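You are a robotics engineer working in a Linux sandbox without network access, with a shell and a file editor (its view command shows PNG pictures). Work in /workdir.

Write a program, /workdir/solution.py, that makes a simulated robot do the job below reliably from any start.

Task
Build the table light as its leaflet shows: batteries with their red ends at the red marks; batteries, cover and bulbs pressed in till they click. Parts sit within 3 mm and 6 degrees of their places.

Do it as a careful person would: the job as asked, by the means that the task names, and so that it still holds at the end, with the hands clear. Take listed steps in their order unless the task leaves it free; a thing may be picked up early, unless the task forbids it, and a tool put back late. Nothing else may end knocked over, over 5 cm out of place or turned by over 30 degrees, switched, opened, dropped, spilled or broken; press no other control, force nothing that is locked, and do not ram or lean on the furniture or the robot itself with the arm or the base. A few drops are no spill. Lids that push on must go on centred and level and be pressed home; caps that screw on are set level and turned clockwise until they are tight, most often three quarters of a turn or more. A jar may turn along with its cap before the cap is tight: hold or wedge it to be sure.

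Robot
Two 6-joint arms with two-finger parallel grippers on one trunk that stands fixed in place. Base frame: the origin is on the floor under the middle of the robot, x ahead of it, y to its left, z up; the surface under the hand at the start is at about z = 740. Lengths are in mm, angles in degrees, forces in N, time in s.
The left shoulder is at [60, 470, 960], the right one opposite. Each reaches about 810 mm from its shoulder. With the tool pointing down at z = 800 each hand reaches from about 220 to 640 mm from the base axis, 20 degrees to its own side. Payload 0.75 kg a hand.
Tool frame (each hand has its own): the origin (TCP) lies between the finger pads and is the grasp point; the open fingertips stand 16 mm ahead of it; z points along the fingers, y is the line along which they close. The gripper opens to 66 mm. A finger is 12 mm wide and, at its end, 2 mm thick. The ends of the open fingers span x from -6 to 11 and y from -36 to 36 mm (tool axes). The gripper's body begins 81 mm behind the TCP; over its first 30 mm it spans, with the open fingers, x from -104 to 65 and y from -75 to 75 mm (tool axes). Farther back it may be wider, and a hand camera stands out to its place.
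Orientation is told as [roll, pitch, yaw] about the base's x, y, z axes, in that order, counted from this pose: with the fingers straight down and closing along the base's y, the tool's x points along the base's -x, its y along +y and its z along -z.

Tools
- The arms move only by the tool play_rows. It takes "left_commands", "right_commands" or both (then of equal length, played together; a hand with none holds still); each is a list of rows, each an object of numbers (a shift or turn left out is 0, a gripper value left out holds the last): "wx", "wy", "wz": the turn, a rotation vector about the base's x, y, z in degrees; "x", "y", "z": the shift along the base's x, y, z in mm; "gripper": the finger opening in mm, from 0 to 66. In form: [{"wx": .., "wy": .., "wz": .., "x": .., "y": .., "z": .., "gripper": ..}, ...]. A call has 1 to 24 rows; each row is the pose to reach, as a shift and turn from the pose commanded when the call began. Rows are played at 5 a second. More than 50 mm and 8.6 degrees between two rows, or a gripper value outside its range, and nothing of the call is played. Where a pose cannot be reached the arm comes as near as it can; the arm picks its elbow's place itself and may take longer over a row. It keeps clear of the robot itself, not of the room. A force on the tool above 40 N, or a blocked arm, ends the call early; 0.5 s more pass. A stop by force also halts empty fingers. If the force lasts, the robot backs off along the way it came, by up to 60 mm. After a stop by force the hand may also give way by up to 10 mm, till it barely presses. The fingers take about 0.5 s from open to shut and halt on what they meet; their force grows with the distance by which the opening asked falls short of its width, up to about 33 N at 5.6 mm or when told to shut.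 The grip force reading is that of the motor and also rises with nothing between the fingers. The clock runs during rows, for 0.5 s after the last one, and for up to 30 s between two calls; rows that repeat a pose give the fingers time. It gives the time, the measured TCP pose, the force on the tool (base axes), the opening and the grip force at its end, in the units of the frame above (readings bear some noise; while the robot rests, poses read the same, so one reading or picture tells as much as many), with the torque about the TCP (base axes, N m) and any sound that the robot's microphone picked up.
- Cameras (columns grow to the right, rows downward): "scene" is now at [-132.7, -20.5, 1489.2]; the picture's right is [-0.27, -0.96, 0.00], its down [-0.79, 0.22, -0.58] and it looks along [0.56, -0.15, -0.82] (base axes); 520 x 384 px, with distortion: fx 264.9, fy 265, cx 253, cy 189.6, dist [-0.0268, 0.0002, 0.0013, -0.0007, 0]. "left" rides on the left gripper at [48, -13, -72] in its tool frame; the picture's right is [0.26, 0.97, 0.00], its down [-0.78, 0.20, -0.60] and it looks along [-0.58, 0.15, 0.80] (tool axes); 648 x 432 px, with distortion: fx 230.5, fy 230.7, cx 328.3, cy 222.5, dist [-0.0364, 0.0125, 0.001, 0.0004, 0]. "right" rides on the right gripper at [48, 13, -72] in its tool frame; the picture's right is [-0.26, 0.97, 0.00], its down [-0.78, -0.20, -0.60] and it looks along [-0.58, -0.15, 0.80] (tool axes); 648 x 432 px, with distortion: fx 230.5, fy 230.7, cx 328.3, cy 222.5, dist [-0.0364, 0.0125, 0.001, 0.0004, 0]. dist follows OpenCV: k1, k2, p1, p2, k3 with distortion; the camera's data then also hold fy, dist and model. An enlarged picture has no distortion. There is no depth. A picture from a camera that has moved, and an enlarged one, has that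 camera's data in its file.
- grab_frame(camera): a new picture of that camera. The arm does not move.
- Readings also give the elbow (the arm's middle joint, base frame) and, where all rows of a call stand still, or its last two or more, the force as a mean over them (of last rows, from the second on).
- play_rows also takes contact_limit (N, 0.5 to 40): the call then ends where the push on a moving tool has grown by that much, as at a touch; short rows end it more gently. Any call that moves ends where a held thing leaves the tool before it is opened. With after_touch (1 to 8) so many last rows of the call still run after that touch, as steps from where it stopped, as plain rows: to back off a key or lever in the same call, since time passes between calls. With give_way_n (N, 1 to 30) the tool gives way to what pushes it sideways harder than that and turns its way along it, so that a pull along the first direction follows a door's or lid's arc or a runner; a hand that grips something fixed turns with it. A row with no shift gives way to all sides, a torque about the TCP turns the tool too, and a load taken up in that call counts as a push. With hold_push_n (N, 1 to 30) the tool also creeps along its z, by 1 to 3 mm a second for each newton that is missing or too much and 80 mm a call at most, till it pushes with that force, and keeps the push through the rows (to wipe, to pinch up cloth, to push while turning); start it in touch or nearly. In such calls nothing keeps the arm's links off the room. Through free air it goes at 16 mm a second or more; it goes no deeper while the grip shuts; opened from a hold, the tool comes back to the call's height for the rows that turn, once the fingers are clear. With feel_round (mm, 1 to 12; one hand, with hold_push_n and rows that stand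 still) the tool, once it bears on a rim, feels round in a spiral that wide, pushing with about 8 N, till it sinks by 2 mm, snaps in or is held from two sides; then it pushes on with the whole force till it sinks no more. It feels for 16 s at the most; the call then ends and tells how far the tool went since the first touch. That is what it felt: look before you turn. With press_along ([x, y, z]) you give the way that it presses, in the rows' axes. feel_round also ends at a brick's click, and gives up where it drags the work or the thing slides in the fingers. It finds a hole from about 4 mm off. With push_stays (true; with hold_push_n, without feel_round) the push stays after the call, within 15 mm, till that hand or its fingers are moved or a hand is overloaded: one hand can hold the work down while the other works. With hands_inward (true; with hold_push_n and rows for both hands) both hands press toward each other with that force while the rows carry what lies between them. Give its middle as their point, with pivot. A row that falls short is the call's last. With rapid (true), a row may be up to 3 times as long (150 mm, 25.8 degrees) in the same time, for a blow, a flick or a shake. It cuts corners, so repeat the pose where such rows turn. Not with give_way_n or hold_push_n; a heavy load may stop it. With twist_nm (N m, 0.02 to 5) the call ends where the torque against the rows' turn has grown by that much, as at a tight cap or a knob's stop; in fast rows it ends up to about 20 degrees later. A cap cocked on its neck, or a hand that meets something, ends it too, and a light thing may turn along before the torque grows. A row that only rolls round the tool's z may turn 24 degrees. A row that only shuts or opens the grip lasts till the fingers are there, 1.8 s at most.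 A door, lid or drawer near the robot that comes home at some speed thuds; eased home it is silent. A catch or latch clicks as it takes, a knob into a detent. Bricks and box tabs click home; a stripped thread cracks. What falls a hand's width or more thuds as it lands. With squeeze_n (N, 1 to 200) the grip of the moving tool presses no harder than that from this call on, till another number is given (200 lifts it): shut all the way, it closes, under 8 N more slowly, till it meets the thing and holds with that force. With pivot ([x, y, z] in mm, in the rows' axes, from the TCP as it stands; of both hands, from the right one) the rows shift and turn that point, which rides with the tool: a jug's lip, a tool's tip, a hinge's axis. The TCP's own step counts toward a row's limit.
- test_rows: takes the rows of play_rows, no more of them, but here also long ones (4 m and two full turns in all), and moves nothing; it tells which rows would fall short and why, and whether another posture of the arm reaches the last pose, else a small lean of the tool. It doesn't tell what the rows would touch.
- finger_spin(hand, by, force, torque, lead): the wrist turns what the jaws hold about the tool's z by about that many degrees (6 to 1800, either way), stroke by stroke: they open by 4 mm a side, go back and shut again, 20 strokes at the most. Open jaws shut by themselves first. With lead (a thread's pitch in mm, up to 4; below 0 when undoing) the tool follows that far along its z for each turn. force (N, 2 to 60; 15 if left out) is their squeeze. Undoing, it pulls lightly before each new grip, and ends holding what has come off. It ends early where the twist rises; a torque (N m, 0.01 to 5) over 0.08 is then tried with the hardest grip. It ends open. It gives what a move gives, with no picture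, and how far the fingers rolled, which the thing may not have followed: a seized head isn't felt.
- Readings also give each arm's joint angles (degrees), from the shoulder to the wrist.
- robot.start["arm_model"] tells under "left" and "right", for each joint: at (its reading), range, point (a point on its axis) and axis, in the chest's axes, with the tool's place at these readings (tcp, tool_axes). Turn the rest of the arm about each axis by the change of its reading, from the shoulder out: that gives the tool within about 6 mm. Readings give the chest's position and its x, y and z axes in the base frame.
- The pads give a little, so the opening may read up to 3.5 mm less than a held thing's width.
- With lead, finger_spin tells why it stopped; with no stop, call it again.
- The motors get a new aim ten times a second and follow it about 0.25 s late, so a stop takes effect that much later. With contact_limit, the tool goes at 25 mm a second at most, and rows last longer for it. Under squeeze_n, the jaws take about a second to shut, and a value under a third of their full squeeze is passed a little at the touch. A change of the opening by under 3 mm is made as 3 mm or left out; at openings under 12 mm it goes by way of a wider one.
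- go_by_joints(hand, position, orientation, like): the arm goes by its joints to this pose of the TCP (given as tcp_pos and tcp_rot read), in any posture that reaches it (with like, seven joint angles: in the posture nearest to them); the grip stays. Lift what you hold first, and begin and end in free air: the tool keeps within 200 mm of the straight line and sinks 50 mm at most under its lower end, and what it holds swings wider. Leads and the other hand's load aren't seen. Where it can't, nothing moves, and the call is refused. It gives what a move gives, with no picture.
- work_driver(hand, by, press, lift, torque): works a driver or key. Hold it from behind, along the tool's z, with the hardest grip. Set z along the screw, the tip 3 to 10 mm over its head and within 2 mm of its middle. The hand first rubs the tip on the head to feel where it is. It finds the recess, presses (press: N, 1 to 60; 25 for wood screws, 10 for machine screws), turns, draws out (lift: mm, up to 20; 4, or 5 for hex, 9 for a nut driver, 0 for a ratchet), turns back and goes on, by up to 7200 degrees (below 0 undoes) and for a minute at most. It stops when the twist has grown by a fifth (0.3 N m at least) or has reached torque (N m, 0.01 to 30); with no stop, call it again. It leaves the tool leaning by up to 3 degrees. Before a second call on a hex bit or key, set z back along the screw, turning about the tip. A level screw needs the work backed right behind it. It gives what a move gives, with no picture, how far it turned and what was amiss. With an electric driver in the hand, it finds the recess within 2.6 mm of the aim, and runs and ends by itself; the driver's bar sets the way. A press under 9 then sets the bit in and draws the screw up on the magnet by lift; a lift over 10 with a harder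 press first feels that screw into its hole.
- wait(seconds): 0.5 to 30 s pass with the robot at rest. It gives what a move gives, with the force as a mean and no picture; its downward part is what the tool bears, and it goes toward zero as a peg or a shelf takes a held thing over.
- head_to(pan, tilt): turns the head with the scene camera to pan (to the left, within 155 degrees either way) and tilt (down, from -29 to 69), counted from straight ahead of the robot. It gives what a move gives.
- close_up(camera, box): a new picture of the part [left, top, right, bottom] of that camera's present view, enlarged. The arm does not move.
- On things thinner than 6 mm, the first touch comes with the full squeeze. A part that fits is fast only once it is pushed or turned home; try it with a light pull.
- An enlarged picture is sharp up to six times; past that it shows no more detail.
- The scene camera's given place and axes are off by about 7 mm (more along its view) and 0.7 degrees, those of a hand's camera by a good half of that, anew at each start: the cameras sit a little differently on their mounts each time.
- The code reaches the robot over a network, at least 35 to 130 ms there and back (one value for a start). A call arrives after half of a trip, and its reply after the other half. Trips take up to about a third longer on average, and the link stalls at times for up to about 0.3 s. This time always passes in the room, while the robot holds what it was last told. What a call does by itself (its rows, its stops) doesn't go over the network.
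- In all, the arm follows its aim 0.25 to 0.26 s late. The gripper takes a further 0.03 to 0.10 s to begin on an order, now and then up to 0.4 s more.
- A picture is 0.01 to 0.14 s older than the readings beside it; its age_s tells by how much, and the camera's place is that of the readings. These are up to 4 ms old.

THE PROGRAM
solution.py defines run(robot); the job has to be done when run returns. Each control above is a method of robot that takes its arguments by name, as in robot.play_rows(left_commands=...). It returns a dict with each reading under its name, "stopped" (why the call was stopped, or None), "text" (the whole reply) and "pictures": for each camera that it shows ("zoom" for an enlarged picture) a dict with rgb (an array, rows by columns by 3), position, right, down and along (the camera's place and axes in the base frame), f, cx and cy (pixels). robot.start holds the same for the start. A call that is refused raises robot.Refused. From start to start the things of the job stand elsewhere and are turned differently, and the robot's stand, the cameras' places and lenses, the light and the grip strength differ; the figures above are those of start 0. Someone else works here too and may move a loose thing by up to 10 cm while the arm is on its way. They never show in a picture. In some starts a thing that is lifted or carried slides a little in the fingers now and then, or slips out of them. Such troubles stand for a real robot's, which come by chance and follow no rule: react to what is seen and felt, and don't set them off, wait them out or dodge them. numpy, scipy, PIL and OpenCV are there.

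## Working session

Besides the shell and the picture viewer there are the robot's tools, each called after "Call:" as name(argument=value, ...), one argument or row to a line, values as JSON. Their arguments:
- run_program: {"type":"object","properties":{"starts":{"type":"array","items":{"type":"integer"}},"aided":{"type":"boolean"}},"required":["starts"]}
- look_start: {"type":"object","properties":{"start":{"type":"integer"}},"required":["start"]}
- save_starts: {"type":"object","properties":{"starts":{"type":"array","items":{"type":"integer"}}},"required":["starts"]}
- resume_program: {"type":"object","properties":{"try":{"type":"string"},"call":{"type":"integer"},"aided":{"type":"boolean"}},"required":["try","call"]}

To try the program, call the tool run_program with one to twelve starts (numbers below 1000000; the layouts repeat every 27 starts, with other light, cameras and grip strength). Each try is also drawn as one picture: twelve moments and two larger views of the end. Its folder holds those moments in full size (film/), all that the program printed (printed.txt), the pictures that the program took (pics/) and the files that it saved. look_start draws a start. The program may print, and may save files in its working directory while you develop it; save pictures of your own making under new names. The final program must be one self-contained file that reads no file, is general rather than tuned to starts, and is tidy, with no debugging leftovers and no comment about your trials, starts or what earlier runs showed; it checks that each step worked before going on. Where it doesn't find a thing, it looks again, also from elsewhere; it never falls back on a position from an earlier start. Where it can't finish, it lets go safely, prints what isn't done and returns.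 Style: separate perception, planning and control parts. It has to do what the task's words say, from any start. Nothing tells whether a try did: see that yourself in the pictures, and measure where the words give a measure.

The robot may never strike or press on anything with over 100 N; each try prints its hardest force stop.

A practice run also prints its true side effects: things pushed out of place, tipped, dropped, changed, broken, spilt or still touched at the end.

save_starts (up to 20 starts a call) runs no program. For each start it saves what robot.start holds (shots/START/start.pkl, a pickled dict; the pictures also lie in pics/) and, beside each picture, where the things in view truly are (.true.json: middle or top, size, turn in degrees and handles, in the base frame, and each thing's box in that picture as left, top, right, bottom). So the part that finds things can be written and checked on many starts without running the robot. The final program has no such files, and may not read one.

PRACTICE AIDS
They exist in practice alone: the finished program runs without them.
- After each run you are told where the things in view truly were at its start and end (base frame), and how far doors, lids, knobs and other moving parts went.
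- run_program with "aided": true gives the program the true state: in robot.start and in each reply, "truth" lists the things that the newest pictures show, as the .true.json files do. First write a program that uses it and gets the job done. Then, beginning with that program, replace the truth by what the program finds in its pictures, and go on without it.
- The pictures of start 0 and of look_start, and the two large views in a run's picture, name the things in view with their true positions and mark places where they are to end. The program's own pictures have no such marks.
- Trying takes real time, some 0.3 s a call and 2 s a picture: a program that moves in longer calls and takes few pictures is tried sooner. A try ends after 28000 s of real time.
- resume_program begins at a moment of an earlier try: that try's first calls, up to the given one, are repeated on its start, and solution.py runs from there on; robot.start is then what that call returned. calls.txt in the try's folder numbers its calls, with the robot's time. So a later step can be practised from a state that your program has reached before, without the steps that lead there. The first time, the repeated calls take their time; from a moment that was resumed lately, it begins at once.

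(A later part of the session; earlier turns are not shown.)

View /workdir/runs/027_start15/film.png

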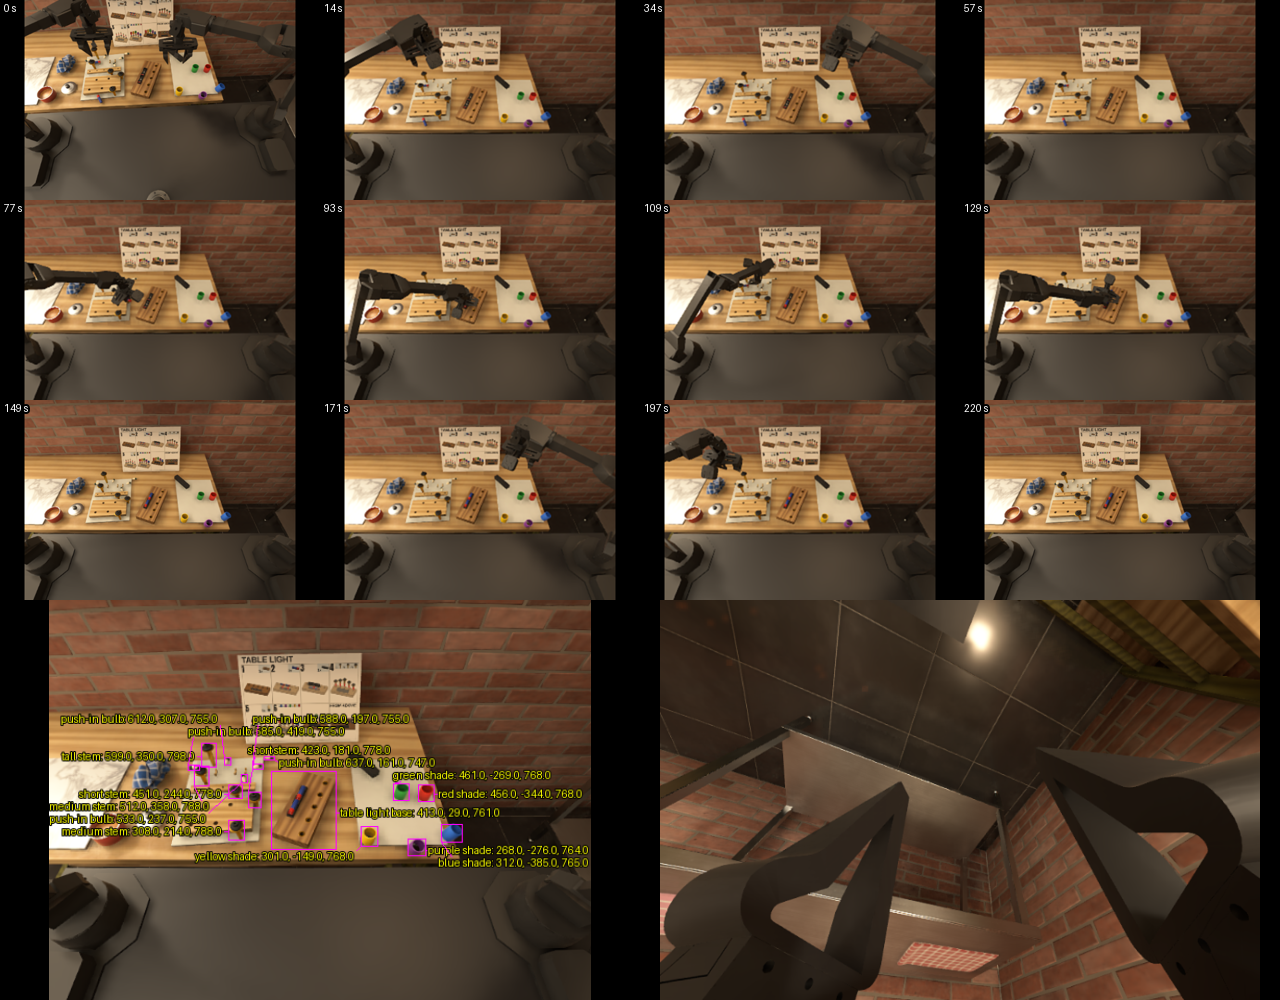

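```bash
cd /workdir; wc -l src/*.py; cat tools/build.sh
```

```text
    69 src/a_geom.py
   207 src/b_shapes.py
    83 src/c_things.py
   139 src/d_arm.py
   242 src/e_track.py
   125 src/f_calib.py
    99 src/g_eyes.py
   141 src/h_paint.py
   313 src/i_find.py
    69 src/i_gauge.py
   124 src/i_world.py
   136 src/j_room.py
   403 src/k_plan.py
   200 src/m_control.py
   303 src/n_scout.py
   440 src/o_build.py
  3093 total
#!/bin/sh
# build.sh [LIMIT seconds] [state file to resume from] [extra file]: sources + practice harness -> solution.py
cd /workdir; (cat src/*.py; echo "MAXBAD=${MAXBAD:-6}; LIMIT=${1:-2400}; RESUME='$2'"; cat exp/dog.py $3) > solution.py; python3 -m py_compile solution.py
```

```bash
cd /workdir; cat src/k_plan.py
```

```text
# ======================================================================================
# Planning, part 2: how to hold a part, and with which arm to move it
# ======================================================================================

HOVER = 45.0
PICK_GAPS = {6.0: 0.0, 3.0: 0.4, 1.5: 1.4}  # room beside each pad, and what it costs
PUT_GAPS = {7.0: 0.0, 3.0: 0.3}
RELAY_COST = 2.5
FULL_SQUEEZE = 200.0


class Grip:
    """A way to hold a part: the tool's pose T in its frame, and the width between the pads."""

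    def __init__(self, T, width, squeeze, cost):
        self.T, self.width, self.squeeze, self.cost = T, width, squeeze, cost


def grips_across(width, spot, depth, squeeze, costs):
    """Grips along the part's y, one for each tilt; at a tilt above 0 the camera is low. The pads
    meet the spot depth mm ahead of the TCP, a thin part that lies with their lower corner."""
    grips = []
    for tilt, cost in costs.items():
        R = about(1, -tilt) @ TOOL_DOWN
        corner = 2.6 * np.sign(tilt) * np.cos(np.radians(tilt)) * (abs(tilt) > 35 and width < 20)
        grips.append(Grip(pose(R, spot - R @ (PAD_X - corner, 0, depth)), width, squeeze, cost))
    return grips


def grips_endwise(length, depth, squeeze, cost):
    turns = [np.array([[0, 0, 1], [side, 0, 0], [0, side, 0]]) for side in (-1, 1)]
    return [Grip(pose(R, length / 2 * UP - R @ (PAD_X, 0, depth)), length, squeeze, cost) for R in turns]


def either_way(costs, extra=0.0):
    return {side * tilt: cost + extra * (side < 0) for tilt, cost in costs.items() for side in (1, -1)}


def grips_for(thing):
    if thing.name == "stem":
        dish = thing.shape.length - 16.5
        return (grips_across(39.0, dish * UP, 8.0, FULL_SQUEEZE, {
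                    5: 0.4, 15: 0.1, 25: 0, 35: 0.1, 43: 0.3, 50: 0.4, 57: 0.5, 65: 0.8, 75: 1.1, 90: 1.2,
                    -15: 1.0, -55: 1.2, -65: 1.2, -75: 1.3, -90: 1.3})
                + grips_across(14.8, (PEG + dish) / 2 * UP, 10.0, FULL_SQUEEZE,
                               either_way({75: 1.3, 90: 1.2, 105: 1.2, 120: 1.3, 135: 1.5})))
    if thing.name == "bulb":
        return (grips_across(15.0, 24.5 * UP, 11.2, FULL_SQUEEZE, {
                    10: 0, 30: 0, 45: 0.2, 55: 0, 62: 0.05, 70: 0.2, 80: 0.5, 90: 0.9, -45: 0.7, -60: 0.6,
                    -70: 0.7, -80: 0.9, -90: 0.9, **either_way({105: 1, 120: 1, 135: 1.2})})
                + grips_endwise(BULB.length, 12.5, 12, 1.0))
    if thing.name == "battery":
        return (grips_across(14.0, 24.5 * UP, 11.2, FULL_SQUEEZE,
                             either_way({90 + lean: (lean / 45) ** 2 for lean in range(-50, 51, 10)}))
                + grips_endwise(BATTERY_WITH_NUB, 12.0, 20, 0.5))
    if thing.name == "cover":
        return grips_across(29.0, 13 * UP, 9.0, FULL_SQUEEZE, {tilt: (tilt / 45) ** 2 for tilt in range(-45, 46, 9)})
    if thing.name == "base":
        width, height = (29.0, 41) if thing.shape is COVERED_BASE else (21.9, 37)
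        return [grip for x in (0, -49, 49) for grip in grips_across(
            width, np.array([x, HOLDER_Y, height]), 13.0, FULL_SQUEEZE,
            {tilt: (tilt / 60) ** 2 + abs(x) / 40 for tilt in range(-50, 51, 10)})]
    return grips_across(37.5, 28 * UP, 9.0, 12, {
        0: 0.1, 10: 0, 20: 0, 30: 0.15, 40: 0.4, 50: 0.7, 65: 1.2, 80: 1.6, -12: 0.4, -25: 0.7, -40: 1.0})


def spins(shape, step):
    """The turns about its z that leave a part looking the same."""
    return pose(about(2, np.arange(0, 360, step if isinstance(shape, Turned) else 180)))


def levelled(shape, T):
    """The pose of a part that looks as it does at T, with its y level if it is round."""
    if not isinstance(shape, Turned):
        return T
    return on_axis(T[:3, 3], T[:3, 2]) @ pose(about(2, np.degrees(np.arctan2(T[1, 2], T[0, 2]))))


def lying(shape):
    """The pose in which a round part lies on the plane z = 0, its middle over the origin."""
    z, r = np.array([spot for profile, _ in shape.pieces for spot in profile], float).T
    rise = np.radians(np.arange(0, 25, 0.25))[:, None]
    heights = (r * np.cos(rise) - (z - shape.length / 2) * np.sin(rise)).max(axis=1)
    axis = np.array([np.cos(rise[heights.argmin(), 0]), 0, np.sin(rise[heights.argmin(), 0])])
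    return on_axis(heights.min() * UP - shape.length / 2 * axis, axis)


def strain(q):
    """What it costs to work in a posture: near its limits an arm is hard to set finely."""
    room = np.minimum(q - JOINT_LOW, JOINT_HIGH - q)
    cost = np.exp(-np.maximum(room, 0) / 7).sum(axis=-1) + 0.25 * (q[..., 3] / 90) ** 2
    return np.where(room.min(axis=-1) > 2, cost, np.inf)


def way_in(T):
    """The way up from tool poses that keeps a part midway between the fingers."""
    across = T[..., :3, 1]
    return unit(UP - across * across[..., 2:])


def pose_costs(arm, tools, openings, things=None, hover=HOVER, leeway=0.0):
    """What it costs to come down to each tool pose from hover mm above. The room counts only
    where things are given, and is taken as larger by the leeway."""
    costs = np.full(tools.shape[:-2], np.inf)
    level = (np.abs(tools[..., 2, 1]) < 0.55) & (tools[..., 2, 2] < 0.05)
    tools, openings = tools[level], np.broadcast_to(openings, level.shape)[level]
    low, high = (arm.posture_for(shifted(tools, height * way_in(tools))) for height in (0, hover))
    cost = 2 * tools[:, 2, 1] ** 2 + (strain(low) + strain(high)) / 2
    cost[np.abs(high - low).max(axis=1) > 14 + hover / 4] = np.inf
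    for miss in arm.misses:
        cost += np.exp(-(((tools - miss)[:, :3] / (0.5, 0.5, 0.5, 25)) ** 2).sum(axis=(1, 2)))
    for share in (0, 0.25, 0.55, 1) if things else ():
        left = np.flatnonzero(np.isfinite(cost))
        if len(left):
            room = arm_gaps(arm, low[left] + share * (high - low)[left], openings[left], things)
            cost[left] += crowding(room + leeway, things) / (1 + 6 * share)
    costs[level] = cost
    return costs


class Reach:
    """For each grip of a part at the pose T: an arm's best tool pose there, the opening, and the
    cost. Gaps tell what each room beside the pads costs."""

    def __init__(self, arm, shape, T, grips, gaps, things, hover=HOVER, leeway=0.0):
        tools = levelled(shape, T) @ spins(shape, 10) @ np.array([grip.T for grip in grips])[:, None]
        self.costs, self.openings = np.full(len(grips), np.inf), np.zeros(len(grips))
        self.tools = tools[:, 0].copy()
        things = [*things, Thing("itself", shape, T, berth=-0.5, care=0.0)]
        for gap, extra in gaps.items():
            openings = np.minimum(np.array([grip.width for grip in grips]) + 2 * gap, FULL_OPENING)
            asked = np.flatnonzero(self.costs > extra + 0.4)
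            costs = pose_costs(arm, tools[asked], openings[asked, None], things, hover, leeway) + extra
            for i, cost in zip(asked, costs):
                if cost.min() < self.costs[i]:
                    self.costs[i], self.tools[i], self.openings[i] = cost.min(), tools[i, cost.argmin()], openings[i]


class Spot:
    """Where to put a part: a pose, the thing whose sight guides it there, if any, and the heights
    as for a seat."""

    def __init__(self, T, guide=None, entry=0.0, clear=0.0, seat=None):
        self.guide, self.entry, self.clear, self.seat = guide, entry, clear, seat
        self.local, self.hover = inv(guide.T) @ T if guide else T, clear + 28.0
        self.clicks, self.tolerance = (seat.clicks, seat.tolerance) if seat else (False, 0.5)

    @property
    def T(self):
        return self.guide.T @ self.local if self.guide else self.local


class Move:
    """A part's way to a spot: the arm, its grip, and the tool's pose and opening at the pick.
    Onward tells what each grip in each arm would cost from there on."""

    def __init__(self, cost, arm, part, grip, tool, opening, spot, onward):
        self.cost, self.arm, self.part, self.spot, self.onward = cost, arm, part, spot, onward
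        self.grip, self.tool, self.opening = grip, tool, opening


class Planner:
    """Chooses arms, grips and spots."""

    def __init__(self, arms, bench):
        self.arms, self.bench, self.base_weighed = list(arms), bench, None

    def spot_of(self, seat):
        guide = seat.on.part if seat.on else self.bench.base
        return Spot(self.bench.base.T @ seat.T, guide, seat.entry, seat.clear, seat)

    def picks(self, arm, part, leeway=0.0):
        return Reach(arm, part.shape, part.T, grips_for(part), PICK_GAPS, self.bench.obstacles(but=part),
                     leeway=leeway)

    def puts(self, arm, part, spot, grips=None, leeway=0.0):
        return Reach(arm, part.shape, spot.T, grips or grips_for(part), PUT_GAPS,
                     self.bench.obstacles(but=part), spot.hover, leeway)

    def put_pose(self, arm, part, spot, grip):
        """The tool's pose and its opening for putting a held part on the spot, or None."""
        for leeway in (0, 2, 4):
            reach = self.puts(arm, part, spot, [grip], leeway)
            if np.isfinite(reach.costs[0]):
                return reach.tools[0], reach.openings[0]
        return None

    def seat_for(self, arm, part, grip):
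        """The spot of the next seat to try a held part in, or None if this grip reaches none.
        The seat that is hardest for other grips is taken first."""
        spots = [self.spot_of(seat) for seat in self.bench.seats_for(part)]
        spots = [spot for spot in spots if self.puts(arm, part, spot, [grip], 1.0).costs[0] < 1.5 * RELAY_COST]
        return max(spots, key=lambda spot: np.minimum(self.puts(arm, part, spot).costs, 4).sum(), default=None)

    def rest_for(self, arm, part, grip, but):
        """The nearest other spot where a held part can wait, or None."""
        rests = [rest for rest in self.resting_spots(part) if np.linalg.norm(rest.T - but.T) > 30]
        holds = spins(part.shape, 30) @ grip.T
        rests.sort(key=lambda rest: pose_costs(arm, rest.T @ holds, 0.0).min() - (rest.guide is not None)
                   + np.linalg.norm(rest.T[:3, 3] - part.centre) / 300)
        return next((rest for rest in rests[:25] if self.put_pose(arm, part, rest, grip) is not None), None)

    def _move(self, part, picks, onward, spot):
        """The cheapest move, from each arm's picks and what each grip in each arm costs further on."""
        grips = grips_for(part)
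        costs = np.array([pick.costs for pick in picks]) + onward + [grip.cost for grip in grips]
        a, g = np.unravel_index(costs.argmin(), costs.shape)
        return Move(costs[a, g], self.arms[a], part, grips[g], picks[a].tools[g], picks[a].openings[g], spot,
                    onward)

    def revised(self, move):
        """The move, suited to where its part is now seen; it keeps its grip if it can."""
        for leeway in (0.0, 2.5):
            picks = [self.picks(arm, move.part, leeway) for arm in self.arms]
            for pick in picks:
                pick.costs += 0.02 * np.minimum([np.linalg.norm(twist_between(move.tool, T)) for T in pick.tools], 50)
            better = self._move(move.part, picks, move.onward, move.spot)
            if np.isfinite(better.cost):
                return better
        return None

    def look_posture(self, move):
        """A posture near the pick from which the part shows well."""
        arm, part, things = move.arm, move.part, self.bench.obstacles()
        hover = shifted(move.tool, HOVER * way_in(move.tool))
        tools = np.array([hover] + [shifted(move.tool @ pose(p=(-x, 0, -z)), up * UP)
                                    for x in (-12, 8, 28) for z in (25, 45, 70) for up in (10, 35)])
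        q = arm.posture_for(tools)
        room = arm_gaps(arm, q, FULL_OPENING, things).min(axis=1)
        others = self.bench.sight_blockers(but=part)
        shown = np.array([len(visible_edges(arm.view_from(T), part.shape, part.T, others)) for T in tools])
        score = shown / max(shown.max(), 1) - np.linalg.norm(tools[:, :3, 3] - hover[:3, 3], axis=1) / 250
        score -= np.maximum(8 - room, 0) / 5 + np.maximum(3 - joint_room(q), 0)
        return q[score.argmax()]

    def next_move(self, seats, leeway=0.0):
        """The next move toward filling the seats, low ones first; None if there is none. The
        parts are shared out so that all seats together cost least."""
        ranks, ends = sorted({seat.rank for seat in seats}), {}
        for seat in seats:
            for part in [part for part in self.bench.loose if part.shape is seat.shape][:1]:
                ends[seat] = np.array([self.puts(arm, part, self.spot_of(seat), leeway=leeway).costs
                                       for arm in self.arms])
        later = sum(np.min([np.minimum(ends[seat], 3.5) for seat in ends if seat.rank == rank] or [0], axis=0)
                    for rank in ranks[:-1])
        ends = {seat: cost + 0.3 * later for seat, cost in ends.items() if seat.rank == ranks[-1]}
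        seats = list(ends)
        parts = [part for part in self.bench.loose if set(self.bench.seats_for(part)) & set(seats)]
        picks = {part: [self.picks(arm, part, leeway) for arm in self.arms] for part in parts}
        moves = {(part, seat): self._move(part, picks[part], ends[seat], self.spot_of(seat))
                 for part in parts for seat in seats if part.shape is seat.shape}
        costs = np.array([[min(moves[part, seat].cost, 9) if (part, seat) in moves else 99 for seat in seats]
                          for part in parts]).reshape(len(parts), len(seats))
        pairs = [(parts[i], seats[k]) for i, k in zip(*linear_sum_assignment(costs)) if costs[i, k] < 99]
        pairs.sort(key=lambda pair: min(moves[pair].cost, 9) + apply(pair[1].T, pair[0].corners)[:, 2].max() / 6)
        for part, seat in pairs:
            options = [moves[part, seat]]
            if options[0].cost > 1.5 * RELAY_COST:
                options.append(self.relay(part, picks[part], ends[seat]))
            best = min(options, key=lambda move: move.cost)
            if np.isfinite(best.cost):
                return best
        return None

    def resting_spots(self, part):
        """Free places where the part can wait: holes of the racks, and level ground."""
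        bench, spots = self.bench, []
        others = [thing for thing in bench.obstacles(but=part) if thing not in (TABLE, bench.mat, bench.tray)]
        holes, depth = {"stem": (RACK_HOLES, PEG), "bulb": (SMALL_RACK_HOLES, PIN)}.get(part.name, ([], 0))
        for hole in holes:
            hole = apply(bench.tray.T, hole)
            if all(other.distance(hole + [[0, 0, 5], [0, 0, 45]]).min() > 22 for other in others):
                spots.append(Spot(pose(p=hole - depth * UP), bench.tray, depth, depth))
        upright = part.name == "cover" or "shade" in part.name
        front = bench.tray.centre[0] - 165
        places = np.array([(x, y, yaw) for x in np.arange(front + 25, front + 330, 30)
                           for y in np.arange(bench.mat.centre[1] - 90, bench.tray.centre[1] + 160, 30)
                           for yaw in range(0, 1 if "shade" in part.name else 180 if upright else 360, 45)])
        at_rest = np.eye(4) if upright else lying(part.shape)
        corners = apply(at_rest, part.corners)
        lo, hi = corners.min(axis=0) - 12, corners.max(axis=0) + 12
        ground = np.array([(x, y, 0.0) for x in np.linspace(lo[0], hi[0], 8) for y in np.linspace(lo[1], hi[1], 4)])
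        points = apply(flat_pose(*places.T), ground)
        floor = bench.floor(points)
        points[..., 2] = floor + 8
        free = (np.ptp(floor, axis=1) == 0) & (floor[:, 0] <= TABLE_Z + MAT_TOP) & (points[..., 0].min(axis=1) > front)
        free &= gaps(points, np.zeros(len(ground)), others).min(axis=1) > 8
        return spots + [Spot(T) for T in flat_pose(*places[free].T, floor[free, 0]) @ at_rest]

    def relay(self, part, picks, ends):
        """The first move of the cheapest way over one or two resting spots, given what each grip in
        each arm costs at the end. A spot's room is reckoned only once the way leads over it."""
        grips, rests = grips_for(part), self.resting_spots(part)
        own = np.array([grip.cost for grip in grips])
        first = np.array([pick.costs for pick in picks]) + own
        if not (rests and np.isfinite(first).any() and np.isfinite(ends).any()):
            return self._move(part, picks, np.inf, None)
        holds = spins(part.shape, 30) @ np.array([grip.T for grip in grips])[:, None]
        there = np.array([[pose_costs(arm, rest.T @ holds, 0.0).min(axis=1) for arm in self.arms] for rest in rests])
        there, known = there + 0.5, np.zeros(len(rests), bool)
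        for attempt in range(60):
            doubt = np.where(known, 0.0, attempt / 30)
            last = (there + own + ends).min(axis=(1, 2)) + RELAY_COST + doubt
            hops = there + last[:, None, None]
            onward = (there + own + np.minimum(ends, hops.min(axis=0))).reshape(len(rests), -1)
            totals = (there + first).min(axis=(1, 2)) + onward.min(axis=1) + doubt
            i = totals.argmin()
            a, g = np.unravel_index(onward[i].argmin(), ends.shape)
            way = [i] if ends[a, g] <= hops[:, a, g].min() else [i, hops[:, a, g].argmin()]
            if not np.isfinite(totals[i]) or known[way].all():
                return self._move(part, picks, there[i] + onward[i].min() + RELAY_COST, rests[i])
            for k in (k for k in way if not known[k]):
                there[k], known[k] = [self.puts(arm, part, rests[k]).costs for arm in self.arms], True
        return self._move(part, picks, np.inf, None)

    def clearing_move(self, part):
        """A move that takes the part well away from where it is, or None."""
        picks = [self.picks(arm, part) for arm in self.arms]
        rests = [rest for rest in self.resting_spots(part) if np.linalg.norm(rest.T[:2, 3] - part.centre[:2]) > 110]
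        rests.sort(key=lambda rest: (rest.guide is None, np.linalg.norm(rest.T[:2, 3] - part.centre[:2])))
        moves = [self._move(part, picks, [self.puts(arm, part, rest).costs for arm in self.arms], rest)
                 for rest in rests[:5] + rests[5:200:13]]
        return min((move for move in moves if np.isfinite(move.cost)), key=lambda move: move.cost, default=None)

    def in_the_way(self, parts):
        """The loose parts that stand near these, the nearest first."""
        near = {other: min(np.linalg.norm((other.centre - part.centre)[:2]) - other.middle[2] for part in parts)
                for other in self.bench.loose if other not in parts}
        return sorted((other for other in near if near[other] < 70), key=near.get)

    def base_cost(self, places, seats):
        """How hard the seats would be to fill with the base at each of the places."""
        total = np.zeros(len(places))
        for seat in seats:
            grips = [grip for grip in grips_for(seat) if grip.cost < (0.4 if seat.name == "stem" else 0.9)
                     and grip.width < 45 and (seat.name != "bulb" or grip.T[2, 2] > -0.6)]
            local = levelled(seat.shape, seat.T) @ spins(seat.shape, 30) @ np.array([grip.T for grip in grips])[:, None]
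            own = np.repeat([grip.cost for grip in grips], local.shape[1])
            local = local.reshape(-1, 4, 4)
            level = (np.abs(local[:, 2, 1]) < 0.1) & (local[:, 2, 2] < 0)
            tools, costs = places[:, None] @ local[level], [np.full(len(places), 8.0)]
            for arm in self.arms:
                cost = strain(arm.posture_for(shifted(tools, 20 * UP))) + own[level]
                cost[apply(tools, HAND_CORNERS)[..., 0].min(axis=-1) < 190] = np.inf
                nearer = "right" if seat.name == "cover" or "shade" in seat.name else "left"
                costs.append(np.sort(cost, axis=1)[:, :2].clip(0, 5).mean(axis=1) + RELAY_COST * (arm.hand != nearer))
            total += np.min(costs, axis=0)
        return total

    def base_fits(self, places, margin):
        """Whether the base, at each of the places, stays so far from the other things."""
        bench = self.bench
        rim = np.vstack([outline_edges((-125, 125), (-55, 55), z, ANY, 8)[:, :3] for z in (5, 28)])
        things = [bench.tray, bench.mat, bench.leaflet, *bench.loose]
        points = apply(places, rim)
        return ((gaps(points, np.zeros(len(rim)), things).min(axis=1) > margin)
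                & (points[..., 0].min(axis=1) > max(bench.tray.centre[0] - 190, 215)))

    def base_is_settled(self):
        """Whether the base is still about where no drag was found to be of use."""
        return self.base_weighed is not None and np.linalg.norm(twist_between(self.base_weighed, self.bench.base.T)) < 35

    def best_drag(self, least_gain):
        """The arm, its grip and the base's poses for a drag that eases the job, or None."""
        bench, grips = self.bench, grips_for(self.bench.base)
        seats = [seat for seat in bench.seats if seat.part is None]
        here = flat_place(bench.base.T)
        middle = (bench.tray.centre[1] + bench.mat.centre[1]) / 2
        places = np.array([(x, y, here[2] + turn) for x in np.arange(330, max(here[0], 450) + 1, 24)
                           for y in middle + np.arange(-100, 101, 20) for turn in range(-90, 91, 15)])
        places = places[self.base_fits(flat_pose(*places.T), 9)]
        effort = np.linalg.norm((places - here) / (200, 200, 45), axis=1)
        costs = self.base_cost(flat_pose(*places.T), seats) + effort
        limit = self.base_cost(bench.base.T[None], seats)[0] - least_gain
        flipped = pose(about(2, 180.0), (2 * PAD_X, 0, 0))
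        grips += [Grip(grip.T @ flipped, grip.width, grip.squeeze, grip.cost) for grip in grips]
        riders = bench.riders
        skins = apply(bench.base.T @ np.array([grip.T for grip in grips]), gripper_skin(grips[0].width + 10))
        room = gaps(skins, np.zeros(skins.shape[1]), [TABLE] + [part for part in riders if part.name != "cover"]).min(axis=1)
        grips = [grip for grip, gap in zip(grips, room) if gap > 1.5]
        holds = np.array([grip.T for grip in grips])
        things = [thing for thing in bench.obstacles(but=bench.base) if thing not in riders]
        snug = next((gap for gap in (4, 0) if self.base_fits(bench.base.T[None], gap)[0]), -3)
        for i in np.argsort(costs)[:150]:
            if costs[i] > limit or not grips:
                break
            for turn_from in (0.0, 0.5):
                share = np.linspace(0, 1, 13)[:, None]
                share = np.c_[share, share, np.clip((share - turn_from) / (1 - turn_from), 0, 1)]
                path = flat_pose(*(here + share * (places[i] - here)).T)
                if not self.base_fits(path[1:], snug).all():
                    continue
                for arm in self.arms:
                    tools = path[None, ::3] @ holds[:, None]
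                    cost = pose_costs(arm, tools, grips[0].width + 10, things)
                    smooth = np.abs(np.diff(arm.posture_for(tools), axis=1)).max(axis=(1, 2)) < 45
                    cost = np.where(smooth, cost.max(axis=1), np.inf) + [grip.cost for grip in grips]
                    if np.isfinite(cost.min()):
                        return arm, grips[cost.argmin()], path
        self.base_weighed = bench.base.T
        return None
```

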